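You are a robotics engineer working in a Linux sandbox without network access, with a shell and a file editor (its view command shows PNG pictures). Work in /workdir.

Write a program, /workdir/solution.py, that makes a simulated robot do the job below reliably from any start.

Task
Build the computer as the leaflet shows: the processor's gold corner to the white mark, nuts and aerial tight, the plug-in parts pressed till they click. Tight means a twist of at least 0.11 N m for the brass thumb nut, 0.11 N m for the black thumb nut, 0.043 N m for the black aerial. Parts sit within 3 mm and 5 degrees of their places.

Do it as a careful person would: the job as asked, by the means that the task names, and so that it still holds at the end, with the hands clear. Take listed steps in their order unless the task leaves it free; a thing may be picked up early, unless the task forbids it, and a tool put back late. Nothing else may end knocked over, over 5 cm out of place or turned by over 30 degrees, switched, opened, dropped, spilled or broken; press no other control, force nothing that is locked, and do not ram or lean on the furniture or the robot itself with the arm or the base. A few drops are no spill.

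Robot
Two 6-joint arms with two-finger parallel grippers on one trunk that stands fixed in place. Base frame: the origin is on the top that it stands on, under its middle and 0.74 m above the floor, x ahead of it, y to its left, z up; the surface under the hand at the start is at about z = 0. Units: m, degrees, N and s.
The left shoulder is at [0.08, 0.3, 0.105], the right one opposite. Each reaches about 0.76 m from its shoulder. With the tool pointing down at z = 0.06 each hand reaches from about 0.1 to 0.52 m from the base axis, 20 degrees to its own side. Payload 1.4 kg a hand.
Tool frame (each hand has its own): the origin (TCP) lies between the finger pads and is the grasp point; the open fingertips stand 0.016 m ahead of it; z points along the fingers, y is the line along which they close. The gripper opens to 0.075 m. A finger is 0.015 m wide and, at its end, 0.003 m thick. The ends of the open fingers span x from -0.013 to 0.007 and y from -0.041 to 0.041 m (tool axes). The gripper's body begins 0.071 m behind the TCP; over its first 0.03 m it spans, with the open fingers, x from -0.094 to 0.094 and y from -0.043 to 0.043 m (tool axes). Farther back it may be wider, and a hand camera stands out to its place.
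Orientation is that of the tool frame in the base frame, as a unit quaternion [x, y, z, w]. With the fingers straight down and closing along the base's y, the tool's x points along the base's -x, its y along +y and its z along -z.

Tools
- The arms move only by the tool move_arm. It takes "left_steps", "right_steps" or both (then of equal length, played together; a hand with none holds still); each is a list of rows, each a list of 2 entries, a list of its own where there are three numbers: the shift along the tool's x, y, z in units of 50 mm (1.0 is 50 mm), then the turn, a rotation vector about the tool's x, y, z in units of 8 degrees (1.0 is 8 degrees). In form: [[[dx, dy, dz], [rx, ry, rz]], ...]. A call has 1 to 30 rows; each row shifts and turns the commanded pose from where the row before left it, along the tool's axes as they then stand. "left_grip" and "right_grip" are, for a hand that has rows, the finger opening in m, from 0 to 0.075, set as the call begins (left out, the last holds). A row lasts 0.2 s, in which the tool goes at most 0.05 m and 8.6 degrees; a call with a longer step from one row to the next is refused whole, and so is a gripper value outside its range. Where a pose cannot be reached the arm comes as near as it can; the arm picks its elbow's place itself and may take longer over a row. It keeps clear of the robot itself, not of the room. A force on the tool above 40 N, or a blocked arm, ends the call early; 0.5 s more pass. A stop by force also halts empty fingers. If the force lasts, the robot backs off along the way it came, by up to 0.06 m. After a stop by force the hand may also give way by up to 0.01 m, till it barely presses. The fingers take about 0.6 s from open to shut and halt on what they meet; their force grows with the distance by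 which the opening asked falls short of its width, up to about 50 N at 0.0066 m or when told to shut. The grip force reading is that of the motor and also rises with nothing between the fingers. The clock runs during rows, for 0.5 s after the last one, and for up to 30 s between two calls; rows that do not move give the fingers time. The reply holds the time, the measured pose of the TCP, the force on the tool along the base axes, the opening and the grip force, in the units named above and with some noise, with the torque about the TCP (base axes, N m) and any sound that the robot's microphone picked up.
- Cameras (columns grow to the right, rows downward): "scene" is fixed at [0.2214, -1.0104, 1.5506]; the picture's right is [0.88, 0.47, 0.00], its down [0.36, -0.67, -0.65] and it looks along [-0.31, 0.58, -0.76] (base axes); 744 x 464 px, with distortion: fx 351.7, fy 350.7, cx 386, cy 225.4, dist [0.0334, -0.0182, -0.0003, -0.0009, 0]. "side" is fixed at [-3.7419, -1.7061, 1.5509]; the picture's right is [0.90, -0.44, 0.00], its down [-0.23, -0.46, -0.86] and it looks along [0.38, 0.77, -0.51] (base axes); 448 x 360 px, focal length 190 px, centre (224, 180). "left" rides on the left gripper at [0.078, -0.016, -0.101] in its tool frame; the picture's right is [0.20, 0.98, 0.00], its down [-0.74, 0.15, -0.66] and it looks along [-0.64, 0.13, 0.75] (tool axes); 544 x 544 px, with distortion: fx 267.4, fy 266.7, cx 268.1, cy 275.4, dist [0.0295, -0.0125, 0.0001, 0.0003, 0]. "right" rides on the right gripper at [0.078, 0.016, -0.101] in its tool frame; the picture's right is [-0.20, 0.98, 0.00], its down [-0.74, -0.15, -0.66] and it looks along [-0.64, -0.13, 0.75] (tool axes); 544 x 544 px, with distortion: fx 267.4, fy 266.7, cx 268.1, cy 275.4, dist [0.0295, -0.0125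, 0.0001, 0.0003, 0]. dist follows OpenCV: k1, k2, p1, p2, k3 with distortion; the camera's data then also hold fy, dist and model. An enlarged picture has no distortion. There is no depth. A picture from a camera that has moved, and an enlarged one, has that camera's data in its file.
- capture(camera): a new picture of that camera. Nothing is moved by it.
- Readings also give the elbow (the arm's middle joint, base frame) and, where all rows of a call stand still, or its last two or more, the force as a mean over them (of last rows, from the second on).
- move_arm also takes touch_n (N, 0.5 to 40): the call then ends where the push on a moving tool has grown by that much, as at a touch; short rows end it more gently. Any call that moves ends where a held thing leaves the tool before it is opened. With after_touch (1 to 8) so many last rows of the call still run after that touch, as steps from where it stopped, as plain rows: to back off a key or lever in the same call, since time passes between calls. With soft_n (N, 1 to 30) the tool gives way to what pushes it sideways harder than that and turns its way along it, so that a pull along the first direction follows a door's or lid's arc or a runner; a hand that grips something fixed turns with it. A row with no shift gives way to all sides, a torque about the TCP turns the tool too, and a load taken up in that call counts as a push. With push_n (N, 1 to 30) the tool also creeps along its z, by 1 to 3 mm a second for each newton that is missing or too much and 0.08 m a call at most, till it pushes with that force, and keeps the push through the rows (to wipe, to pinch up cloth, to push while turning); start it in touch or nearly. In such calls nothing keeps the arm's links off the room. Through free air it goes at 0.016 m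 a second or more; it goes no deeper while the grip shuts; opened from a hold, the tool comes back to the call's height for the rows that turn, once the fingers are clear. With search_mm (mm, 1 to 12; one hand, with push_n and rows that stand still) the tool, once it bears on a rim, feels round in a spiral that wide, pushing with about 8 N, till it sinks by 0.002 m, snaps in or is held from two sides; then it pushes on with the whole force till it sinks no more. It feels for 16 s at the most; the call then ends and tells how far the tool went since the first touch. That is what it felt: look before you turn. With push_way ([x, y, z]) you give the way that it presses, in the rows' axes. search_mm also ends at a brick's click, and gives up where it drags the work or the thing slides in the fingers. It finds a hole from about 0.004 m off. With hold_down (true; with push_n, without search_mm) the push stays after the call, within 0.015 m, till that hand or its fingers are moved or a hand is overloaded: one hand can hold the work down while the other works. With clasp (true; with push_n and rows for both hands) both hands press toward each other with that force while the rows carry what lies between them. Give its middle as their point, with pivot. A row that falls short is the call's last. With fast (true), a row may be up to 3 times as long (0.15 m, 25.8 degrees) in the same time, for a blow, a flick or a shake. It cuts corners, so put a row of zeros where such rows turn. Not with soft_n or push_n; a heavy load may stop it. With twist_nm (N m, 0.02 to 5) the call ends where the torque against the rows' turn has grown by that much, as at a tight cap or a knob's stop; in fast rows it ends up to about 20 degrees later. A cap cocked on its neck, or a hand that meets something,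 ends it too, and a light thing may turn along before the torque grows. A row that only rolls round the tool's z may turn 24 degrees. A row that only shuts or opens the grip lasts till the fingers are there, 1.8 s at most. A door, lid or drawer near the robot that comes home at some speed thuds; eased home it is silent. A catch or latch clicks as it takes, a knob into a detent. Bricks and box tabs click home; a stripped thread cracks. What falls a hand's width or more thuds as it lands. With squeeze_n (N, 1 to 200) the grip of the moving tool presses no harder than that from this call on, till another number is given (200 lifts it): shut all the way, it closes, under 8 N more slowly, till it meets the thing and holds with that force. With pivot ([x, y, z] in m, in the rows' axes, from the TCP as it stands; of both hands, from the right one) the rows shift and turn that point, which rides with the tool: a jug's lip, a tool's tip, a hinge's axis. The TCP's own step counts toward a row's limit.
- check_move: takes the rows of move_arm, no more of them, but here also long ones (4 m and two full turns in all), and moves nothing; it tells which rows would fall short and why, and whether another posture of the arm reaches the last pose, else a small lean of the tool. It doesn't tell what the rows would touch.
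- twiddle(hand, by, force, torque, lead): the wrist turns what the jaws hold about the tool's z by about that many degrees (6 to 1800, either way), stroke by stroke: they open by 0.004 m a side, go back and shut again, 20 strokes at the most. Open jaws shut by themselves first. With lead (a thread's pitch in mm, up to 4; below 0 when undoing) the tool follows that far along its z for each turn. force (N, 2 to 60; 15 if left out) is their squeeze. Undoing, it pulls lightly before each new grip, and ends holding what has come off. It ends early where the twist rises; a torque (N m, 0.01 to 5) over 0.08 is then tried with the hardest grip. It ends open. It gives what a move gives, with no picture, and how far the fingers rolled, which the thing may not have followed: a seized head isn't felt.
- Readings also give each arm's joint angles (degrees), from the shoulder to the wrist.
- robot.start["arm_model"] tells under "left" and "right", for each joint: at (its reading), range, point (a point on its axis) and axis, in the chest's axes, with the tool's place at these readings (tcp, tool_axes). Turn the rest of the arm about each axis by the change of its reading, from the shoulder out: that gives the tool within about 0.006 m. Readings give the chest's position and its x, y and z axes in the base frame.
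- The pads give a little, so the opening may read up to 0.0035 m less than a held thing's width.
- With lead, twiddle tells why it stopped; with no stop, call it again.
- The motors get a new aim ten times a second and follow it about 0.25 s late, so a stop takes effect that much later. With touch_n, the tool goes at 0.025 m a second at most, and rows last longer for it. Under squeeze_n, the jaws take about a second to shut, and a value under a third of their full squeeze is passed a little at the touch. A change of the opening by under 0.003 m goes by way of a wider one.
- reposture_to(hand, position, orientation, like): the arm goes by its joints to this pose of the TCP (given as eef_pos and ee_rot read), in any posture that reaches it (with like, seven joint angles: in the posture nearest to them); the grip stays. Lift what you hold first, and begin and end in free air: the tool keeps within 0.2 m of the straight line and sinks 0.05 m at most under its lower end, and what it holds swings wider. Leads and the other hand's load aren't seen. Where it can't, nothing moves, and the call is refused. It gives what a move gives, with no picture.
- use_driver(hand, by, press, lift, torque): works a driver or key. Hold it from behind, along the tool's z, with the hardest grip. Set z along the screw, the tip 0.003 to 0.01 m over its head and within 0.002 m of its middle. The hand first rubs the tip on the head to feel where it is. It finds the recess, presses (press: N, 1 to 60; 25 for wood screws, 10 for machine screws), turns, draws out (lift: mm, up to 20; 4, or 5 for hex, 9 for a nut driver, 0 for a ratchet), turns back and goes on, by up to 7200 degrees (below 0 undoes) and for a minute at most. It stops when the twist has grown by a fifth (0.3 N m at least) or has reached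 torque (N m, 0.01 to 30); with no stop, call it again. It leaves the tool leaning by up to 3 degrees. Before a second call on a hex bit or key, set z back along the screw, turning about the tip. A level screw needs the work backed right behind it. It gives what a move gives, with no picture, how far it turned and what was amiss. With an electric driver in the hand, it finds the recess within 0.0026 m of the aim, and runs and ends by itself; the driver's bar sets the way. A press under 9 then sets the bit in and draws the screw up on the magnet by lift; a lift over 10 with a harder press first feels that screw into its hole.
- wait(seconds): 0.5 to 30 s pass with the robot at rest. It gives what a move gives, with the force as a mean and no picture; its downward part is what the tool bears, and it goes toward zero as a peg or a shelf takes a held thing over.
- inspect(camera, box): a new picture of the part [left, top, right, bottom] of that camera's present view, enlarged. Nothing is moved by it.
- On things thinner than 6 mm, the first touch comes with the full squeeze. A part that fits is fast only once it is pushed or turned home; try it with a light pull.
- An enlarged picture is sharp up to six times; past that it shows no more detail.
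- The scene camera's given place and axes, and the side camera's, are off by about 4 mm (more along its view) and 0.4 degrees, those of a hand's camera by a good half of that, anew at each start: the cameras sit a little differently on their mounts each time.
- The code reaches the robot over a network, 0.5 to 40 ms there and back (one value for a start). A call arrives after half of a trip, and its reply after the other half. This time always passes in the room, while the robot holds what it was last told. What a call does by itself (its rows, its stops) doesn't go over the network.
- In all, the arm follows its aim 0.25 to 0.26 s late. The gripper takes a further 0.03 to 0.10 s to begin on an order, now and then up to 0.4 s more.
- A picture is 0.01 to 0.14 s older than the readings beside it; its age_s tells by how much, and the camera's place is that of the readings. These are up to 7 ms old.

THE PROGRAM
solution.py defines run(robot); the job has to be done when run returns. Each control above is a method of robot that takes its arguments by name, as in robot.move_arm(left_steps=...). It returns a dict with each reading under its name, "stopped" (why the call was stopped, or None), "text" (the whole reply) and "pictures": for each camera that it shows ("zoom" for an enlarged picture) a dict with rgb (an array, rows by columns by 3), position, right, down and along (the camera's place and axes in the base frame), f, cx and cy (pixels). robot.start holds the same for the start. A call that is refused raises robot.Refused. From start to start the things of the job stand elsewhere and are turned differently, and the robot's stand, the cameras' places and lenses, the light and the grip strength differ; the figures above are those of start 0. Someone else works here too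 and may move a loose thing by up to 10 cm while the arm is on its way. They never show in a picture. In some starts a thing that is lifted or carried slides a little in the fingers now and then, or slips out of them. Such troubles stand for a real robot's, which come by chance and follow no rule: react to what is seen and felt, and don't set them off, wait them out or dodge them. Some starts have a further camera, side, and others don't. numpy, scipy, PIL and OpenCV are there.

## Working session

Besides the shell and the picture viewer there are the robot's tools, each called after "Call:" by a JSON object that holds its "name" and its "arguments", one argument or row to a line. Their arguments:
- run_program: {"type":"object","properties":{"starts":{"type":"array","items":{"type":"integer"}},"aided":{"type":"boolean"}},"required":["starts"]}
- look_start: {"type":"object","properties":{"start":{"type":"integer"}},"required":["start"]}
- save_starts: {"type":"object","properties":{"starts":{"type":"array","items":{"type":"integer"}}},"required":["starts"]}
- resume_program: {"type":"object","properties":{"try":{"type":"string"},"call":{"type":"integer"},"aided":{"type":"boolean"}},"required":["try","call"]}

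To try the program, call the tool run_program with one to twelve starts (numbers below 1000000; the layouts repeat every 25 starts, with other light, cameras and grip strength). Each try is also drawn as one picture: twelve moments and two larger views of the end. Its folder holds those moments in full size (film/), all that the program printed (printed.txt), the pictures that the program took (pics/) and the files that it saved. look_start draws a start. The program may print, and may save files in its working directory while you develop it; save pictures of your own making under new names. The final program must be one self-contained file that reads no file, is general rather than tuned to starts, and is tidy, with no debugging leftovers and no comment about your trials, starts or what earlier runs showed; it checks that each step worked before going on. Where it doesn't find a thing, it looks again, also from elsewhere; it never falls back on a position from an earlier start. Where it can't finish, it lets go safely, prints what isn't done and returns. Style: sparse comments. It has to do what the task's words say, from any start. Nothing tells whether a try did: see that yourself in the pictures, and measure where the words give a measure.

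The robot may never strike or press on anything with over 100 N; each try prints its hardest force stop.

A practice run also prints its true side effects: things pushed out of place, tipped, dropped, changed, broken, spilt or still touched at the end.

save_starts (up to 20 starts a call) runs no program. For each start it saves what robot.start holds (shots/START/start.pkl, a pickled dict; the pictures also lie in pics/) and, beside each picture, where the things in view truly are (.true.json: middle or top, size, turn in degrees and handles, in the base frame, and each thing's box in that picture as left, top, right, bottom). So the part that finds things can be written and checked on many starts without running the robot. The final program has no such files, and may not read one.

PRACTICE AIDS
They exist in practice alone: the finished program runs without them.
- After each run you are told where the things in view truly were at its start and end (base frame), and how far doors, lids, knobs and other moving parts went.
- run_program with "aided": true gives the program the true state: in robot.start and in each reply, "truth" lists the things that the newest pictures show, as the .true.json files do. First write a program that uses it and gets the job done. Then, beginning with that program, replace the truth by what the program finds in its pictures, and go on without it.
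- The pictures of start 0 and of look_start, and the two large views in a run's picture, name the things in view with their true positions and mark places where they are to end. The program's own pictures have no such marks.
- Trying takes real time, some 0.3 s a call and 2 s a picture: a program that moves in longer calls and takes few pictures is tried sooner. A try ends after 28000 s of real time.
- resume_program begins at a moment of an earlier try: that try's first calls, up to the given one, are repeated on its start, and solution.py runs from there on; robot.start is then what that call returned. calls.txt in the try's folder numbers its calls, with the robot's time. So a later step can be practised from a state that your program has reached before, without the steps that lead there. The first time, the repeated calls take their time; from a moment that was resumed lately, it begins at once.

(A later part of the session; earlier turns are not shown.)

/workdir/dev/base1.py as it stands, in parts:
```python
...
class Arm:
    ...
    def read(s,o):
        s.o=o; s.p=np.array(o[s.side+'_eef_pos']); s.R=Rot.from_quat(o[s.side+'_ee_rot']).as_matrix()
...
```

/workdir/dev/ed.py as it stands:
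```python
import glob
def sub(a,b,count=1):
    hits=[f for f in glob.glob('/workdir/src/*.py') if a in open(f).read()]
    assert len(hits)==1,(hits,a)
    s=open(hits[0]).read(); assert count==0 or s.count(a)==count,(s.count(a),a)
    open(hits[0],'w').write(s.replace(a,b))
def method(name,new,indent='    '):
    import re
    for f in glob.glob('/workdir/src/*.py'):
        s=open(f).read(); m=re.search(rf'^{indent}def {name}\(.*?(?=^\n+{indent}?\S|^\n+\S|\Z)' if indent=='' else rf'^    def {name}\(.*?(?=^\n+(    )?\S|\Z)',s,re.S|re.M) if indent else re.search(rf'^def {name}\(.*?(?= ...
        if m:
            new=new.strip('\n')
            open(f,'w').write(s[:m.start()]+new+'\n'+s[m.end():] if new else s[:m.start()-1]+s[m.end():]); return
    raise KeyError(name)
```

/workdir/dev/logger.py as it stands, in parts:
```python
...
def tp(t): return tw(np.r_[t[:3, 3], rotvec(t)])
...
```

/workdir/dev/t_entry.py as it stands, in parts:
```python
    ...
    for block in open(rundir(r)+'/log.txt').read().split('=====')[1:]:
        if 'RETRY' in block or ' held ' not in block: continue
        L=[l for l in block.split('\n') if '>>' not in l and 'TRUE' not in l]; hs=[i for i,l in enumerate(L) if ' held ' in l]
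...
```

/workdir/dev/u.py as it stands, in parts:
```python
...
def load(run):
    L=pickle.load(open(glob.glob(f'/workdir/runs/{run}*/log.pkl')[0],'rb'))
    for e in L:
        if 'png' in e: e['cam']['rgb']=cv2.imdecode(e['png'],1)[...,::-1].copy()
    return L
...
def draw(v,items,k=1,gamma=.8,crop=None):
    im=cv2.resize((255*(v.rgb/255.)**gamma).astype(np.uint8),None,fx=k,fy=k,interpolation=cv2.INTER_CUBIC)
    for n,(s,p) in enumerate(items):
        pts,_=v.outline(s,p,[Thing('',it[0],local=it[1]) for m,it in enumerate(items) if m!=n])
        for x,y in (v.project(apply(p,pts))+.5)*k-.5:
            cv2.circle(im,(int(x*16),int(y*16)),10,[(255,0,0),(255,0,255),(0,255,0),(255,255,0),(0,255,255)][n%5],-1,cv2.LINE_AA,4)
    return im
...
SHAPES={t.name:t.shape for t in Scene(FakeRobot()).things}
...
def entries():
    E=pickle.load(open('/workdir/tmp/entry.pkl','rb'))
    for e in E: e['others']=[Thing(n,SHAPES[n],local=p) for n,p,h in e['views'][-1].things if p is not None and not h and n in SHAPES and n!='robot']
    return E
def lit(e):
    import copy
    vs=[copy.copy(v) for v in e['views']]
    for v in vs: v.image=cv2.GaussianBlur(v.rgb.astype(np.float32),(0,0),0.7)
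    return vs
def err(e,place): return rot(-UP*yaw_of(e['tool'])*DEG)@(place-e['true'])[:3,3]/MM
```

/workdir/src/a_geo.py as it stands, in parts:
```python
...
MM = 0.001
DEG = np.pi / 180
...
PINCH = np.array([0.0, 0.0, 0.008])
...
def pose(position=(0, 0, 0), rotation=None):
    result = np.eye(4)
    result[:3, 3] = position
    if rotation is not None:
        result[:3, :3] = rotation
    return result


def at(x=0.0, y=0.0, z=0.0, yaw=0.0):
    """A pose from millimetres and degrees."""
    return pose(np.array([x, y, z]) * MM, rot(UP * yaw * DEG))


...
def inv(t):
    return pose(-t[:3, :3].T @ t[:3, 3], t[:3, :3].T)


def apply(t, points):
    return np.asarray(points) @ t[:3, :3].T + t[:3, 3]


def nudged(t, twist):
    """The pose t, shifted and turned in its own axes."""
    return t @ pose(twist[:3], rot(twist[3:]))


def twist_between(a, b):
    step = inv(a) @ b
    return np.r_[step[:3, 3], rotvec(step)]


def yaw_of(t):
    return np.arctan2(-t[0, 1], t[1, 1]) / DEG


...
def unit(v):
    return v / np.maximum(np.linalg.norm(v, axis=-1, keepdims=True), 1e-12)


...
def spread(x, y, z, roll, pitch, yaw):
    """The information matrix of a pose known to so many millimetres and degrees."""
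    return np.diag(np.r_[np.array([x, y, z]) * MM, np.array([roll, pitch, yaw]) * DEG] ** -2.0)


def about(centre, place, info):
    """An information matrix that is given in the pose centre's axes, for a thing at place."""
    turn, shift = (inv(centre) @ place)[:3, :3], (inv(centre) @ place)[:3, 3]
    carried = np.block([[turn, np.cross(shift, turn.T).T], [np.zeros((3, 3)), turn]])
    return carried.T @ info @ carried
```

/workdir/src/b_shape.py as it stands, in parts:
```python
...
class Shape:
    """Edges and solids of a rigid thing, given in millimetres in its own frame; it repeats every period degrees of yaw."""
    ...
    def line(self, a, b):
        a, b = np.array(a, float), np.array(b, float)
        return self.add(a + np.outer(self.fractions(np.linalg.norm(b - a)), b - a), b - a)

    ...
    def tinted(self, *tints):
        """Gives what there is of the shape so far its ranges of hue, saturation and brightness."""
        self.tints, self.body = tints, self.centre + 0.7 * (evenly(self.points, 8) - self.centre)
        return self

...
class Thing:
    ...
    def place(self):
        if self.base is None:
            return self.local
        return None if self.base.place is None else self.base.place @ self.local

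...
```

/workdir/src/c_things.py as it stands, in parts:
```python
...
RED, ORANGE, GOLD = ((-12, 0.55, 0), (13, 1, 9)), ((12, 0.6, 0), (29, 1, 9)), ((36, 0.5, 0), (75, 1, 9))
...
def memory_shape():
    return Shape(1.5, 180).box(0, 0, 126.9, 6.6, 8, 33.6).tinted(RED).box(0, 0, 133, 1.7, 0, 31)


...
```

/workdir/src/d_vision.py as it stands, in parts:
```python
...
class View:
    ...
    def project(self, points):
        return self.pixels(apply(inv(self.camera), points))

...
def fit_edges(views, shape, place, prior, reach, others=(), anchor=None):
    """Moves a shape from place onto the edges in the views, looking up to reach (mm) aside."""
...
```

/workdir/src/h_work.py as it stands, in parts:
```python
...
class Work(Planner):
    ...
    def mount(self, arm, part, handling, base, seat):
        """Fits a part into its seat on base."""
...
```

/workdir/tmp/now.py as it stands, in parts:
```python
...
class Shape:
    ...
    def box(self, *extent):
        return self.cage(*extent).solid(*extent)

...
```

```bash
cd /workdir; sed -i "s/' held '/'] held '/g" dev/t_entry.py; cat > dev/t_est.py <<'E'
from u import *
import collections,sys; np.set_printoptions(precision=1,suppress=True,linewidth=200)
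R=collections.defaultdict(list)
for e in entries():
    if sys.argv[1:] and not any(a in e['step'] for a in sys.argv[1:]): continue
    vs=lit(e); v=vs[-1]; P=e['P']; pinch=e['tool']@pose(PINCH); depth=np.r_[unit(PINCH-v.mount[:3,3]),0,0,0]/(0.12*MM); lev=at(*pinch[:3,3]/MM,yaw_of(pinch))
    F=[fit_edges(vs,SHAPES[e['name']],P,about(f,P,pr),re,e['others']) for f,pr,re in ((pinch,spread(1,.3,1,.1,.1,.3)+np.outer(depth,depth),4),(pinch,spread(5,.3,5,.1,.3,.3),12),(pinch,spread(5,.3,5,.3,6,.3),12))]
    R[e['step']].append(np.r_[err(e,P),*[err(e,f.place) for f in F],[f.merit for f in F],e['wiggles']+23*e['misses']])
for s,A in R.items():
    A=np.array(A); m=np.median(A,0); sd=A.std(0)
    print(f'{s[:16]:16}',len(A),' | '.join(' '.join(f'{m[3*k+i]:4.1f}±{sd[3*k+i]:.1f}' for i in ((0,1,2) if k<2 else (0,2))) for k in range(4)),m[12:15].round(2).tolist(),A[:,15].astype(int))
E
cd dev; time python t_entry.py '022*'; python t_est.py
```

```text
main board       11 -0.0±0.8  0.9±0.6 -0.1±1.3 | -0.2±0.8  0.7±0.5 -0.2±0.8 | -0.3±0.7 -0.0±0.5 | -0.3±0.7  0.0±0.5 [0.78, 0.8, 0.79] [ 2  0  0  1  1 73  1  1  0  2  1]
brass nut A      11  0.4±0.6  0.0±0.7  2.9±0.7 |  0.6±0.5  0.0±0.7  3.1±0.8 | -0.6±0.3  4.1±0.6 | -1.2±0.6  4.8±0.7 [0.74, 0.86, 0.89] [ 0 41  0  0  0  0 70 77  1  8  0]
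processor        9  0.2±0.7 -0.3±0.4  0.6±0.4 |  0.8±0.5 -0.2±0.5  1.2±0.6 |  1.0±0.4  0.9±0.5 |  1.4±0.5  0.5±0.5 [0.64, 0.71, 0.74] [23  0  0  1  0 23 23  1 23]
heat sink        10  0.0±0.8  0.2±0.6  0.1±0.3 | -0.2±0.7  0.3±0.6  0.1±0.3 | -0.4±0.8  0.3±0.3 | -0.4±0.8  0.3±0.3 [0.66, 0.67, 0.67] [0 1 0 0 0 1 0 7 1 1]
far black nut    10  0.4±0.9 -0.4±0.7  3.6±0.8 |  0.3±0.8 -0.3±0.7  3.6±0.9 | -2.2±0.5  5.0±0.7 | -2.4±0.5  5.1±0.7 [0.54, 0.68, 0.69] [ 1  2  7  1  0 19  0  0  2  0]
near black nut   9  0.6±0.8 -0.1±0.8  3.2±0.6 |  0.4±0.5 -0.1±0.8  3.0±0.8 | -1.1±0.7  4.7±0.7 | -1.5±0.8  5.0±0.7 [0.58, 0.68, 0.7] [13  2  1  0 70  1  2  1  8]
power supply     8  0.4±0.9 -0.0±0.5  1.4±0.6 |  0.5±0.9  0.0±0.7  1.7±0.6 | -0.6±0.5  3.1±0.6 | -0.6±0.5  3.1±0.6 [0.47, 0.74, 0.75] [0 0 0 0 1 0 0 0]
fan              9  0.3±0.7  1.1±0.6  0.8±0.2 |  0.5±0.5  1.0±0.6  0.4±0.2 |  0.7±0.5  0.3±0.1 |  0.7±0.5  0.3±0.1 [0.71, 0.7, 0.71] [ 1 19 23 14  1  1  1 17  8]
first memory sti 9  0.8±0.5  0.1±0.4 -0.9±0.4 |  0.7±0.4  0.3±0.3 -1.2±0.4 | -0.2±0.6  3.4±2.2 | -0.6±0.9  3.7±9.0 [0.51, 0.59, 0.57] [2 1 0 1 0 2 2 1 1]
second memory st 9  0.9±0.8 -0.2±0.3 -0.4±0.5 |  1.5±0.5 -0.0±0.2  0.2±1.0 |  0.0±1.9  3.1±10.2 |  0.1±1.6  1.5±12.3 [0.55, 0.66, 0.68] [  1   1   1   3  47 105   0   1   1]
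first disk       9  0.3±0.5 -0.7±0.5 -0.8±0.3 |  0.4±0.4 -0.7±0.5 -0.2±0.2 |  0.6±0.4  0.2±0.1 |  0.6±0.4  0.2±0.1 [0.87, 0.96, 0.96] [1 0 0 0 1 0 1 3 1]
second disk      9  0.1±0.5 -0.4±0.6 -1.2±2.0 |  0.0±1.0 -0.4±0.5 -0.7±1.4 |  0.3±0.5 -0.3±0.5 |  0.3±0.5 -0.3±0.5 [0.87, 0.95, 0.95] [1 1 1 0 0 0 0 0 0]
boot stick       8  0.6±0.4 -0.6±0.5 -0.4±0.5 |  0.8±0.4 -0.5±0.5  0.1±0.3 | -0.1±0.7  0.4±0.2 | -1.4±1.4  0.2±0.5 [0.77, 0.76, 0.76] [ 8 11 11  1 11 11 11  4]
aerial           8 -1.0±1.0 -0.4±0.7  1.9±0.4 | -0.8±0.9 -0.1±0.6  2.2±0.6 | -0.6±0.7  2.2±0.6 | -0.6±0.7  2.3±0.6 [0.79, 0.79, 0.79] [0 0 4 0 0 0 3 0]
brass nut B      8  0.7±0.4  0.5±0.5  2.8±0.3 |  0.6±0.5  0.4±0.5  2.9±0.3 | -0.4±0.7  3.9±0.2 | -0.7±0.6  4.1±0.3 [0.94, 0.96, 0.96] [ 1 18  0 73  2  1  1  8]
real	0m54.641s
user	0m53.339s
sys	0m2.146s
```

```bash
cd /workdir; cat > dev/ck <<'E'
#!/usr/bin/env python
import sys,glob,re,collections,numpy as np
R=collections.defaultdict(list)
for d in sorted(glob.glob(f'/workdir/runs/{sys.argv[1]}')):
    for b in open(d+'/log.txt').read().split('=====')[1:]:
        m=re.findall(r'\] check [a-z ]+ (\S+) \(([^)]*)\)',b)
        if m: R[b.split('\n')[0].rsplit(' ',1)[0]].append([float(m[-1][0]),*map(float,m[-1][1].split())])
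for s,A in R.items():
    A=np.array(A); print(f'{s[:17]:17}',len(A),f'{A[:,0].min():.2f}/{np.median(A[:,0]):.2f}',' '.join(f'{np.median(a):4.1f}±{a.std():.1f}' for a in A.T[1:]),f'max {np.linalg.norm(A[:,1:4],axis=1).max():.1f} {np.linalg.norm(A[:,4:],axis=1).max():.1f}')
E
chmod +x dev/ck; dev/ck '022*'; ./py <<'E'
np.set_printoptions(precision=1,suppress=True,linewidth=200)
import collections; R=collections.defaultdict(list)
for e in entries():
    R[e['run']].append((e['step'],err(e,e['old']),yaw_of(e['tool']),e['views'][0].side))
for r,L in R.items():
    print(r[9:].ljust(2),'y', *[s[0]+': '+' '.join(f'{x[1][1]:4.1f}' for x in L if x[3]==s) for s in ('left','right')])
for r,L in R.items():
    print(r[9:].ljust(2),'x', *[s[0]+': '+' '.join(f'{x[1][0]:4.1f}' for x in L if x[3]==s) for s in ('left','right')])
print([(x[0],round(x[2])) for x in R['022_start44']])
E
```

```text
 main board       12 0.77/0.79  1.0±0.3  0.2±0.4  0.4±0.1  0.2±0.1 -0.2±0.1  0.0±0.1 max 1.5 0.5
 brass nut A      11 0.76/0.80 -0.7±0.4  0.8±0.5 -0.4±0.2 -0.1±0.0 -0.1±0.0  0.0±0.0 max 1.6 0.1
 brass nut B      10 0.79/0.81 -0.6±0.4  1.1±0.4 -0.6±0.3 -0.1±0.0 -0.1±0.1  0.0±0.0 max 2.1 0.2
 processor        10 0.55/0.65  0.7±0.2  0.3±0.2 -0.8±0.3 -0.1±0.3 -0.5±0.5 -0.3±0.3 max 1.4 1.5
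 heat sink        10 0.61/0.68  0.1±0.4 -0.3±0.6  0.1±0.1 -0.0±0.1  0.0±0.5 -0.1±0.1 max 1.2 0.7
 far black nut    10 0.57/0.69  0.2±0.3  0.9±0.3 -0.6±0.2 -0.1±0.0  0.0±0.1  0.0±0.0 max 1.9 0.3
 near black nut   9 0.62/0.68  0.2±0.2  0.8±0.2 -0.7±0.2 -0.1±0.1  0.0±0.1  0.0±0.0 max 1.3 0.3
 tightening the f 9 0.63/0.68  0.3±0.2  0.9±0.2 -0.5±0.1 -0.2±0.0  0.0±0.1  0.0±0.0 max 1.5 0.2
 power supply     9 0.73/0.77 -0.0±0.4 -0.2±0.5  0.6±0.8 -0.2±0.2  0.5±0.3  0.0±0.1 max 2.8 1.0
 fan              9 0.71/0.76  0.4±0.7 -0.3±0.7  0.7±0.1 -0.1±0.2  0.1±0.2 -0.0±0.2 max 1.5 0.6
 first memory sti 9 0.65/0.68  1.3±0.1  0.0±0.1 -0.3±0.1  0.0±0.0  0.0±0.0  0.1±0.2 max 1.6 0.3
 second memory st 9 0.63/0.71  1.1±0.1  0.0±0.1  0.2±0.2  0.1±0.1  0.1±0.1 -0.0±0.1 max 1.2 0.3
 first disk       9 0.90/0.93 -0.9±0.1  0.1±0.1  0.4±0.2 -0.2±0.1  0.2±0.1  0.6±0.1 max 1.2 0.8
 second disk      9 0.88/0.92 -0.5±0.1  0.0±0.1 -0.6±0.3 -0.2±0.1  0.0±0.1  0.4±0.1 max 0.9 0.6
 network card     9 0.45/0.50  0.0±0.1 -1.4±0.1 -0.3±0.2  0.2±0.0 -0.0±0.1  0.0±0.3 max 1.5 0.7
 boot stick       8 0.59/0.71 -4.7±0.8  0.8±0.2  2.0±0.6 -0.1±0.3 -0.0±0.0 -1.1±0.8 max 6.7 2.4
 aerial           8 0.72/0.80  0.2±0.1  0.9±0.3 -0.0±0.2 -0.0±0.0  0.0±0.1  0.0±0.0 max 1.5 0.1
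0  y l:  1.2 r: 
11 y l:  r:  0.1
2  y l:  0.1 -0.2  0.1  0.6 r: -0.7 -0.5 -2.1 -1.2 -0.3 -0.4 -1.0 -0.8  0.3 -0.2
26 y l:  0.6  0.7  1.0  0.8 r: -0.3 -0.1 -0.5  0.3  0.2  0.2 -0.3 -0.6
31 y l:  0.8  0.2  0.1  1.0 r: -0.7  0.5  0.7 -0.6 -0.1  0.3  0.1 -0.7  0.8 -0.8 -0.4
34 y l:  1.9 -0.3  0.1 r: -0.0  1.2 -1.1
38 y l:  0.7  0.2  0.6  1.7 r:  0.2 -0.3 -0.9  0.0  0.1  0.5  0.2  0.5 -0.1  0.1 -1.1
40 y l:  1.3 -0.7  0.7  0.2 r:  1.7  0.2  0.7  0.6 -0.3  0.1  0.1 -0.9 -0.1 -1.2  0.3
42 y l:  0.6 -0.6  0.2  1.1 r:  0.5  0.6 -0.0  0.1  0.4  1.5 -0.5 -0.2 -0.7  0.8
44 y l:  0.7  0.4  2.0  0.6 r: -0.6  0.8 -0.7 -0.1 -0.2 -0.5 -0.1 -1.1 -1.1 -0.2 -0.7
46 y l:  0.2 -0.8  0.2  2.3 r:  0.3  0.4 -1.1 -0.3 -0.1  0.2 -0.5 -0.9 -0.5  0.2 -0.1
48 y l:  1.4  0.4  1.0 r:  0.6 -0.2 -0.4  0.8  0.5  0.5 -0.0 -0.0 -0.4 -0.3  0.4
0  x l: -0.2 r: 
11 x l:  r:  0.6
2  x l: -0.3  0.3 -0.9 -0.2 r:  1.3  1.5  0.9  0.7  1.2  1.9  1.1  0.8  0.5  0.8
26 x l: -1.7  1.1 -0.1 -0.0 r:  0.1  0.1 -0.1 -0.0  1.1  0.7 -0.3 -0.2
31 x l:  0.4  0.3  0.5  0.6 r:  1.0  1.3  1.7 -0.0 -0.3  0.8  0.2  0.6 -0.4  0.8 -1.4
34 x l:  0.0  0.3  0.4 r:  0.4  2.0 -0.7
38 x l: -1.7  0.5 -1.5  0.8 r:  0.8  0.7  0.3  0.9  0.1  0.1  0.1 -0.1 -0.5  0.2 -0.9
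40 x l:  0.4 -0.5 -0.1  0.4 r:  0.7  0.4  0.4  1.1 -1.1  1.1  1.7  0.7 -0.2  0.4  0.6
42 x l:  0.9  0.1 -0.3  0.6 r:  0.4  0.6  1.2  0.5  0.2 -2.2  0.3 -0.1  1.1  0.3
44 x l: -0.6  0.6 -0.0  0.1 r:  0.4  0.3 -0.1 -0.1  0.5  1.0  1.5  0.0  0.3  1.1 -0.4
46 x l:  0.2 -0.4  0.2  1.1 r:  1.7  0.8  0.4  0.3 -0.3  0.2  1.3  0.2  0.3  0.4 -1.9
48 x l: -0.3 -1.8 -0.6 r:  0.5  0.7 -0.5  1.2  0.7  0.7  1.3  0.2  0.1  1.1 -1.1
[('main board', -90), ('brass nut A', 83), ('brass nut B', 107), ('processor', 0), ('heat sink', 0), ('far black nut', 59), ('near black nut', 87), ('power supply', 0), ('fan', 0), ('first memory stick', 0), ('second memory stick', 0), ('first disk', 0), ('second disk', 0), ('boot stick', 0), ('aerial', 64)]
```

```bash
cd /workdir; for s in 2 26 31 38 40 42 44 46 48; do echo $s $(grep "check heat" runs/022_start$s/log.txt | cut -d'(' -f2) / $(grep "check fan" runs/022_start$s/log.txt| cut -d'(' -f2) / $(sed -n '/===== fan/,/===== first/p' runs/022_start$s/log.txt | grep TRUE | cut -d' ' -f3-9); done; sed -n '/===== fan/,/===== first/p' runs/022_start31/log.txt | sed -n '/TRUE/,$p' | cut -c1-100 | head -44
```

```text
2 -0.33 -0.15 0.25 -0.09 -0.55 -0.2) / -0.11 -0.9 0.71 0.16 0.34 0.25) / (348 84 78) yaw -90.0 tilt (350 84 69) yaw -90.0 tilt
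26 -0.01 -0.11 -0.01 0.21 0.6 -0.2) / 0.94 -0.27 0.73 -0.26 0.15 -0.01) / (350 84 80) yaw 0.0 tilt (351 84 69) yaw 0.0 tilt
31 0.86 -0.27 0.18 -0.05 -0.47 0.11) / -0.7 -0.97 0.87 0.08 0.18 -0.01) / (351 82 80) yaw -180.0 tilt (351 83 69) yaw 180.0 tilt
38 0.11 -0.44 0.29 0.03 0.51 -0.13) / 0.38 1 0.71 -0.2 -0.35 -0.09) / (350 82 80) yaw -90.0 tilt (350 83 69) yaw -90.0 tilt
40 0.15 -0.67 0.05 0.08 0.54 -0.13) / 0.66 0.7 0.78 -0.15 -0.21 0.13) / (350 82 81) yaw -90.0 tilt (352 83 69) yaw -90.0 tilt
42 0.36 0.37 -0.13 -0.18 -0.49 -0.02) / 0.79 -0.43 0.71 -0.21 0.19 0.08) / (350 81 80) yaw -90.0 tilt (352 83 69) yaw -90.0 tilt
44 -0.14 -1.23 -0.16 0.05 0.64 -0.14) / 0.85 -0.18 0.86 -0.24 0.14 -0.07) / (350 84 80) yaw -90.0 tilt (350 84 69) yaw -90.0 tilt
46 -0.38 -0.48 0.15 0.09 0.54 -0.18) / -0.59 -0.97 0.74 0.12 0.33 -0.51) / (350 83 80) yaw -180.0 tilt (351 83 69) yaw 180.0 tilt
48 -0.26 1.04 0.14 -0.11 -0.51 0.11) / -0.96 0.51 0.72 0.27 -0.08 -0.28) / (352 81 81) yaw 180.0 tilt (351 83 69) yaw 180.0 tilt
[720] TRUE  (351 82 80) yaw -180.0 tilt 1 (72 88) 
[721]   settle 12.0 (0.58 0.45 -0.2) (0.51 0.56 0.2) (1.6 -1.3 0.1)
[722]   settle 11.0 (-0.44 -0.2 -0.79) (0.52 0.68 0.09) (1.9 -1.2 1.4)
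[723]   settle 10.0 (-0.49 -0.42 -0.72) (0.63 0.56 -0.26) (2.3 -1.7 0.5)
[724]   settle 9.0 (-0.49 -0.42 0.18) (0.63 0.56 -0.26) (1.7 -0.7 0.7)
[725]   settle 8.0 (0.56 0.23 0.24) (0.52 0.33 0.07) (7.7 -6.1 1.7)
[726]   settle 7.0 (0.26 0.14 0.83) (0.52 0.33 -0.04) (6.2 -4.8 2)
[727]   settle 5.5 (-0.49 -0.7 2.09) (0.3 0.21 -0.16) (4.8 -2.9 2.7)
[728]   press 2.5 (-0.2 0.12 7.1) (0.41 0.21 -0.05) (-1.4 1.1 -0.5)
[729]   press 2.5 (-0.1 0.22 7) (0.41 0.21 -0.05) (-1 0.9 1.3)
[730]   press 2.5 (0 0.12 7) (0.41 0.21 -0.05) (-2.2 1.9 1.2)
[731]   press 2.5 (-1.14 0.35 7.03) (0.52 0.33 -0.04) (-3.3 1.3 0.4)
[732]   press 2.5 (-0.26 0.01 7.04) (0.51 0.33 0.07) (-1.9 3 -0.4)
[733]   press 2.5 (0.65 -0.63 7.14) (0.52 0.33 0.07) (-1 -0.3 2.4)
[734]   press 2.5 (1.34 -0.31 7.13) (0.52 0.33 -0.04) (1.9 -1.7 2.8)
[735]   press 2.5 (0.78 0.01 7.29) (0.42 0.21 -0.05) (2 -0.9 2.6)
[736]   press 2.5 (-0.01 0.81 7.29) (0.41 0.21 -0.05) (1.3 0.1 2.9)
[737]   press 2.5 (-1.24 0.6 7.23) (0.53 0.33 -0.04) (-1.1 1.2 1)
[738]   press 7 (-0.72 -0.25 6.12) (0.41 0.33 -0.16) (-4.8 5.4 2)
[739]   press 10.5 (0.5 0.57 5.81) (0.52 0.21 0.07) (-0.6 0.6 8.5)
[740]   press 7 (-1.66 0.16 6.36) (0.51 0.44 0.32) (-2.7 0.7 5.3)
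[741]   press 7 (-1.48 -1.15 6.29) (0.51 0.56 -0.62) (-6.2 5 3.3)
[742]   press 7 (0.42 -1.22 6.2) (0.38 0.55 0.55) (-0.5 0.5 5)
[743]   press 7 (1.84 -1.11 6.25) (0.39 0.33 -0.51) (2 -2 8.1)
[744]   press 7 (2.48 -0.63 6.21) (0.28 0.21 0.54) (1 -1.9 7.8)
[745]   press 7 (2.36 0.5 6.35) (0.06 -0.02 -0.64) (1.5 -1.5 7)
[746]   press 7 (0.81 1.29 6.48) (0.19 -0.25 0.63) (-2.4 2.3 4.5)
[747]   press 7 (-0.09 1.75 6.38) (0.08 -0.25 -0.54) (-0.3 1.2 5.4)
[748]   press 7 (-1.47 1.65 6.19) (0.42 0.21 0.65) (-1.7 2.1 5.1)
[749]   press 7 (-2.17 1.25 6.09) (0.75 0.57 -0.62) (-1.4 1.9 5.2)
[750] >> move_arm 1138.7 None heard: snap
[750]   press 14 (0.48 1.33 -1.06) (1.33 0.68 0.09) (-0.1 1.4 9.1)
[751]   settle -1.0 (0.16 -0.42 1.37) (0.51 0.44 0.08) (2.2 2.3 0.7)
[752]   press 4 (0.33 -0.33 0.01) (0.5 0.56 0.08) (4.6 -3 4.7)
[753]   press 0 (0.13 -0.33 0.5) (0.5 0.56 0.08) (1.9 1 -0.6)
[758] base 0.7 0.7 (-0.12 -0.54 -0.51 -0.04 -0.08 0.1)
[758] check fan 0.76 (-0.7 -0.97 0.87 0.08 0.18 -0.01)
[758] TRUE  (351 83 69) yaw 180.0 tilt 0 (61 76) 
[758] sits True
[758] ===== first memory stick 1147.8
```

```bash
cd /workdir; ./py <<'E'
E=[e for e in entries() if 'memory' in e['step'] and e['run'] in('022_start44',)]
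ims=[]
for e in E[:1]:
    vs=lit(e); print(len(vs),[v.focal for v in vs], tp(inv(e['P'])@vs[-1].camera))
    v=vs[-1]; ims+=[cv2.resize((255*(v.rgb/255.)**.7).astype(np.uint8),None,fx=2,fy=2,interpolation=cv2.INTER_CUBIC),draw(v,[(SHAPES['memory stick'],e['old'])],2)]
px=v.project(apply(e['old'],SHAPES['memory stick'].points))*2; x0=int(px[:,0].min())-40; x1=int(px[:,0].max())+40
im=np.hstack([i[:,max(x0,0):x1] for i in ims]); cv2.imwrite('/workdir/tmp/a.png',im[...,::-1])
E
```

```text
2 [array([267.4, 266.7]), array([719.8, 719.8])] [-90.76  13.84 125.01 107.47  86.08  41.06]
```

View /workdir/tmp/a.png

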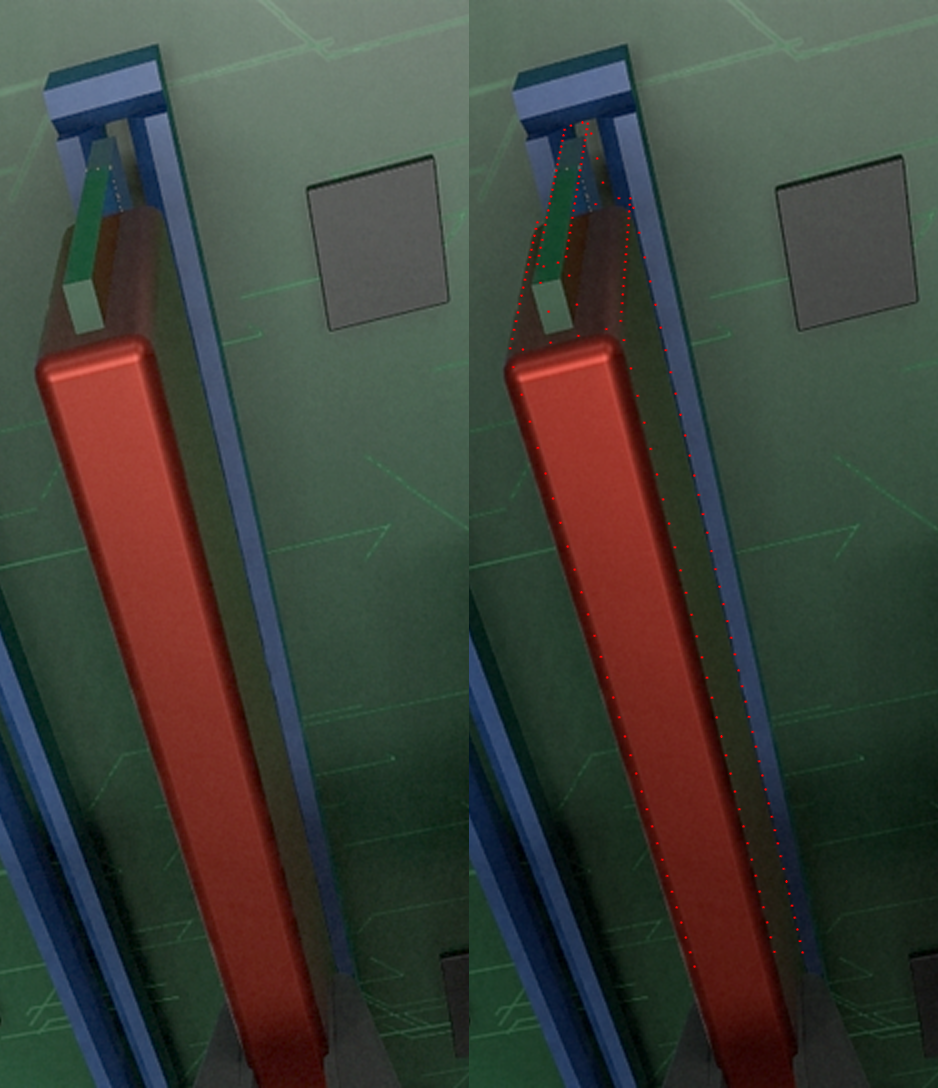

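```bash
cd /workdir; cat > /tmp/e.py <<'E'
import sys; sys.path.insert(0,'/workdir/dev')
from ed import *
method('memory_shape','''def memory_shape():
    shape = Shape(2.5, 180).box(0, 0, 126.9, 6.3, 8, 33.6).tinted(RED).box(0, 0, 133, 1.7, 0, 31)
    shape.spacing = 0.25
    for side, (x, z) in itertools.product((-1, 1), ((63.5, 31), (66.5, 31), (66.5, 0))):
        shape.line((side * x, -0.6, z), (side * x, 0.6, z))
    return shape
''',indent='')
E
python /tmp/e.py; cd dev; python t_est.py memory; sed -i 's/126.9, 6.3, 8/126.9, 6.6, 8/' ../src/c_things.py; python t_est.py memory;  sed -i 's/126.9, 6.6, 8/126.9, 6.9, 8/' ../src/c_things.py; python t_est.py memory
```

```text
first memory sti 9  0.8±0.5  0.1±0.4 -0.9±0.4 |  0.7±0.5  0.4±0.3 -1.0±0.4 | -0.6±0.9  5.1±3.2 | -1.3±0.9  3.3±2.1 [0.48, 0.51, 0.52] [2 1 0 1 0 2 2 1 1]
second memory st 9  0.9±0.8 -0.2±0.3 -0.4±0.5 |  1.3±0.6 -0.0±0.2 -0.6±0.8 | -1.1±5.1  4.7±9.7 | -1.6±1.3  3.1±9.5 [0.51, 0.62, 0.63] [  1   1   1   3  47 105   0   1   1]
first memory sti 9  0.8±0.5  0.1±0.4 -0.9±0.4 |  0.7±0.4  0.4±0.4 -1.0±0.5 |  0.0±0.4  3.3±0.5 | -0.9±0.9  3.1±9.1 [0.48, 0.54, 0.55] [2 1 0 1 0 2 2 1 1]
second memory st 9  0.9±0.8 -0.2±0.3 -0.4±0.5 |  1.5±0.5 -0.1±0.2  0.2±0.9 | -0.1±2.0  3.0±10.2 | -0.3±0.9  2.4±0.8 [0.54, 0.62, 0.64] [  1   1   1   3  47 105   0   1   1]
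first memory sti 9  0.8±0.5  0.1±0.4 -0.9±0.4 |  1.1±0.3  0.2±0.3 -0.5±0.4 |  0.9±0.5  0.5±0.5 |  0.4±1.1 -0.2±9.1 [0.57, 0.57, 0.55] [2 1 0 1 0 2 2 1 1]
second memory st 9  0.9±0.8 -0.2±0.3 -0.4±0.5 |  1.5±0.5 -0.1±0.2  0.2±0.9 |  1.2±0.9  0.9±0.7 |  0.5±0.9  0.0±0.6 [0.61, 0.64, 0.64] [  1   1   1   3  47 105   0   1   1]
```

```bash
cd /workdir; ./py <<'E'
E=[e for e in entries() if 'memory' in e['step']]
for e in E: e['vs']=lit(e)
def mk(w,z0,z1,l,t,L,h):
    s=Shape(2.5,180).box(0,0,l,w,z0,z1).box(0,0,L,t,0,h); s.spacing=.25
    for side,(x,z) in itertools.product((-1,1),((l/2+.05,h),(L/2,h),(L/2,0))): s.line((side*x,-.6,z),(side*x,.6,z))
    return s
def sc(p):
    S=mk(*p); o=[]
    for e in E:
        v=e['vs'][-1]; P=e['P']; pinch=e['tool']@pose(PINCH); depth=np.r_[unit(PINCH-v.mount[:3,3]),0,0,0]/(0.12*MM)
        o.append(fit_edges(e['vs'],S,P,about(pinch,P,spread(1,.3,1,.1,.1,.3)+np.outer(depth,depth)),4).merit)
    return np.mean(o)
p=np.array([6.9,8,33.6,126.9,1.7,133,31]); st=[.1,.5,.3,.7,.1,.7,.4]
for it in range(2):
  for k in range(7):
    ds=np.arange(-2,3)*st[k]; s=[sc(p+np.eye(7)[k]*d) for d in ds]; p[k]+=ds[np.argmax(s)]; print(k,np.round(s,3),p.round(2))
E
```

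```text
0 [0.537 0.569 0.58  0.59  0.575] [  7.    8.   33.6 126.9   1.7 133.   31. ]
1 [0.597 0.597 0.59  0.58  0.569] [  7.    7.5  33.6 126.9   1.7 133.   31. ]
2 [0.591 0.596 0.597 0.596 0.598] [  7.    7.5  34.2 126.9   1.7 133.   31. ]
3 [0.552 0.587 0.598 0.58  0.53 ] [  7.    7.5  34.2 126.9   1.7 133.   31. ]
4 [0.572 0.59  0.598 0.596 0.583] [  7.    7.5  34.2 126.9   1.7 133.   31. ]
5 [0.534 0.583 0.598 0.581 0.538] [  7.    7.5  34.2 126.9   1.7 133.   31. ]
6 [0.584 0.597 0.598 0.58  0.571] [  7.    7.5  34.2 126.9   1.7 133.   31. ]
0 [0.59  0.6   0.598 0.584 0.545] [  6.9   7.5  34.2 126.9   1.7 133.   31. ]
1 [0.602 0.6   0.6   0.593 0.59 ] [  6.9   6.5  34.2 126.9   1.7 133.   31. ]
2 [0.598 0.597 0.602 0.603 0.593] [  6.9   6.5  34.5 126.9   1.7 133.   31. ]
3 [0.555 0.601 0.603 0.595 0.532] [  6.9   6.5  34.5 126.9   1.7 133.   31. ]
4 [0.584 0.596 0.603 0.603 0.597] [  6.9   6.5  34.5 126.9   1.7 133.   31. ]
5 [0.53  0.601 0.603 0.593 0.553] [  6.9   6.5  34.5 126.9   1.7 133.   31. ]
6 [0.583 0.598 0.603 0.592 0.577] [  6.9   6.5  34.5 126.9   1.7 133.   31. ]
```

```bash
cd /workdir; sed -i 's/126.9, 6.9, 8, 33.6/126.9, 6.95, 7.5, 34/' src/c_things.py; cat > dev/t_slide.py <<'E'
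from u import *
import collections,sys
rng=np.random.default_rng(int(sys.argv[1])); out=[]
for e in entries()[int(sys.argv[1])::2]:
    vs=lit(e); v=vs[-1]; pinch=e['tool']@pose(PINCH); ray=unit(PINCH-v.mount[:3,3]); depth=np.r_[ray,0,0,0]/(0.12*MM)
    for k in range(4):
        a=rng.uniform(0,6.3); r=rng.uniform(3,7)*MM
        tw_=[np.zeros(6),np.r_[pinch[2,:3]*r*rng.choice([-1,1]),0,0,0],np.r_[r*np.cos(a),0,r*np.sin(a),0,0,0],np.r_[pinch[2,:3]*r,0,rng.uniform(-8,8)*DEG,0]][k]
        P=nudged(pinch,tw_)@inv(pinch)@e['P']
        F=[fit_edges(vs,SHAPES[e['name']],P,about(pinch,P,pr),re,e['others']) for pr,re in ((spread(1,.3,1,.1,.1,.3)+np.outer(depth,depth),4),(spread(5,.3,5,.3,6,.3),12),(spread(4,.3,4,.1,1,.3),10))]
        out.append((e['step'],k,[f.merit for f in F],[err(e,f.place)-err(e,e['P']) for f in F],[twist_between(pinch,f.place@inv(P)@pinch) for f in F],ray,e['run']))
pickle.dump(out,open(f'/workdir/tmp/slide{sys.argv[1]}.pkl','wb'))
E
cd dev; (python t_slide.py 0 & python t_slide.py 1; wait); cat > t_slide2.py <<'E'
from u import *
import collections
S=sum((pickle.load(open(f'/workdir/tmp/slide{k}.pkl','rb')) for k in (0,1)),[])
def size(t,ray): return max(np.linalg.norm(np.cross(t[:3],ray))/MM/2,np.linalg.norm(t[3:])/DEG/4,np.linalg.norm(t[:3])/MM/4)
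def rule(gain,ks):
    def f(m,T,ray):
        c=[k for k in ks if size(T[k],ray)>1 and np.linalg.norm(T[k][:3])<12*MM and m[k]>m[0]+gain]
        return max(c,key=lambda k:m[k]+.04*k,default=0)
    return f
for nm,f in (('tight',rule(9,[1])),('g.15',rule(.15,[1])),('g.08',rule(.08,[1])),('g.03',rule(.03,[1])),('both.08',rule(.08,[1,2]))):
    R=collections.defaultdict(lambda:np.zeros((4,2),int))
    for s,k,m,E,T,ray,run in S:
        if (s,run[-2:]) in (('main board','38'),('second disk','38'),('second disk','46'),('second disk','48')): continue
        e=E[f(m,T,ray)]; R[s.split()[-2 if 'nut ' in s or 'stick' in s else -1]][k]+=[abs(e[0])>2.6 or abs(e[2])>3.5,1]
    print(nm.ljust(8),' '.join(f"{n[:4]}({a[0,1]}):{','.join(map(str,a[:,0]))}" for n,a in R.items()),sum(R.values())[:,0])
E
python t_slide2.py
```

```text
tight    boar(10):0,3,6,10 proc(9):0,6,6,4 nut(38):0,13,27,16 supp(8):0,4,3,8 memo(18):0,7,12,17 disk(15):0,10,11,11 boot(8):0,4,6,5 sink(10):0,9,5,9 fan(9):0,5,8,6 aeri(8):0,3,7,8 [ 0 64 91 94]
g.15     boar(10):0,0,1,0 proc(9):0,5,3,0 nut(38):0,8,10,8 supp(8):0,0,0,1 memo(18):0,5,7,5 disk(15):0,0,0,0 boot(8):0,1,3,1 sink(10):0,0,0,0 fan(9):0,0,0,0 aeri(8):0,0,0,5 [ 0 19 24 20]
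g.08     boar(10):0,0,1,0 proc(9):0,4,3,0 nut(38):1,8,10,8 supp(8):0,0,0,1 memo(18):0,2,5,3 disk(15):0,0,0,0 boot(8):0,3,3,1 sink(10):0,0,0,0 fan(9):0,0,0,0 aeri(8):0,0,0,2 [ 1 17 22 15]
g.03     boar(10):0,0,1,0 proc(9):0,4,2,0 nut(38):1,8,10,8 supp(8):0,0,0,1 memo(18):0,1,3,2 disk(15):0,0,0,0 boot(8):0,3,3,1 sink(10):0,0,0,0 fan(9):0,0,0,0 aeri(8):0,0,0,1 [ 1 16 19 13]
both.08  boar(10):0,0,0,0 proc(9):0,4,3,0 nut(38):1,8,10,9 supp(8):0,0,0,1 memo(18):0,1,3,1 disk(15):0,0,0,0 boot(8):0,2,0,2 sink(10):0,0,0,0 fan(9):0,0,0,0 aeri(8):0,0,0,3 [ 1 15 16 16]
```

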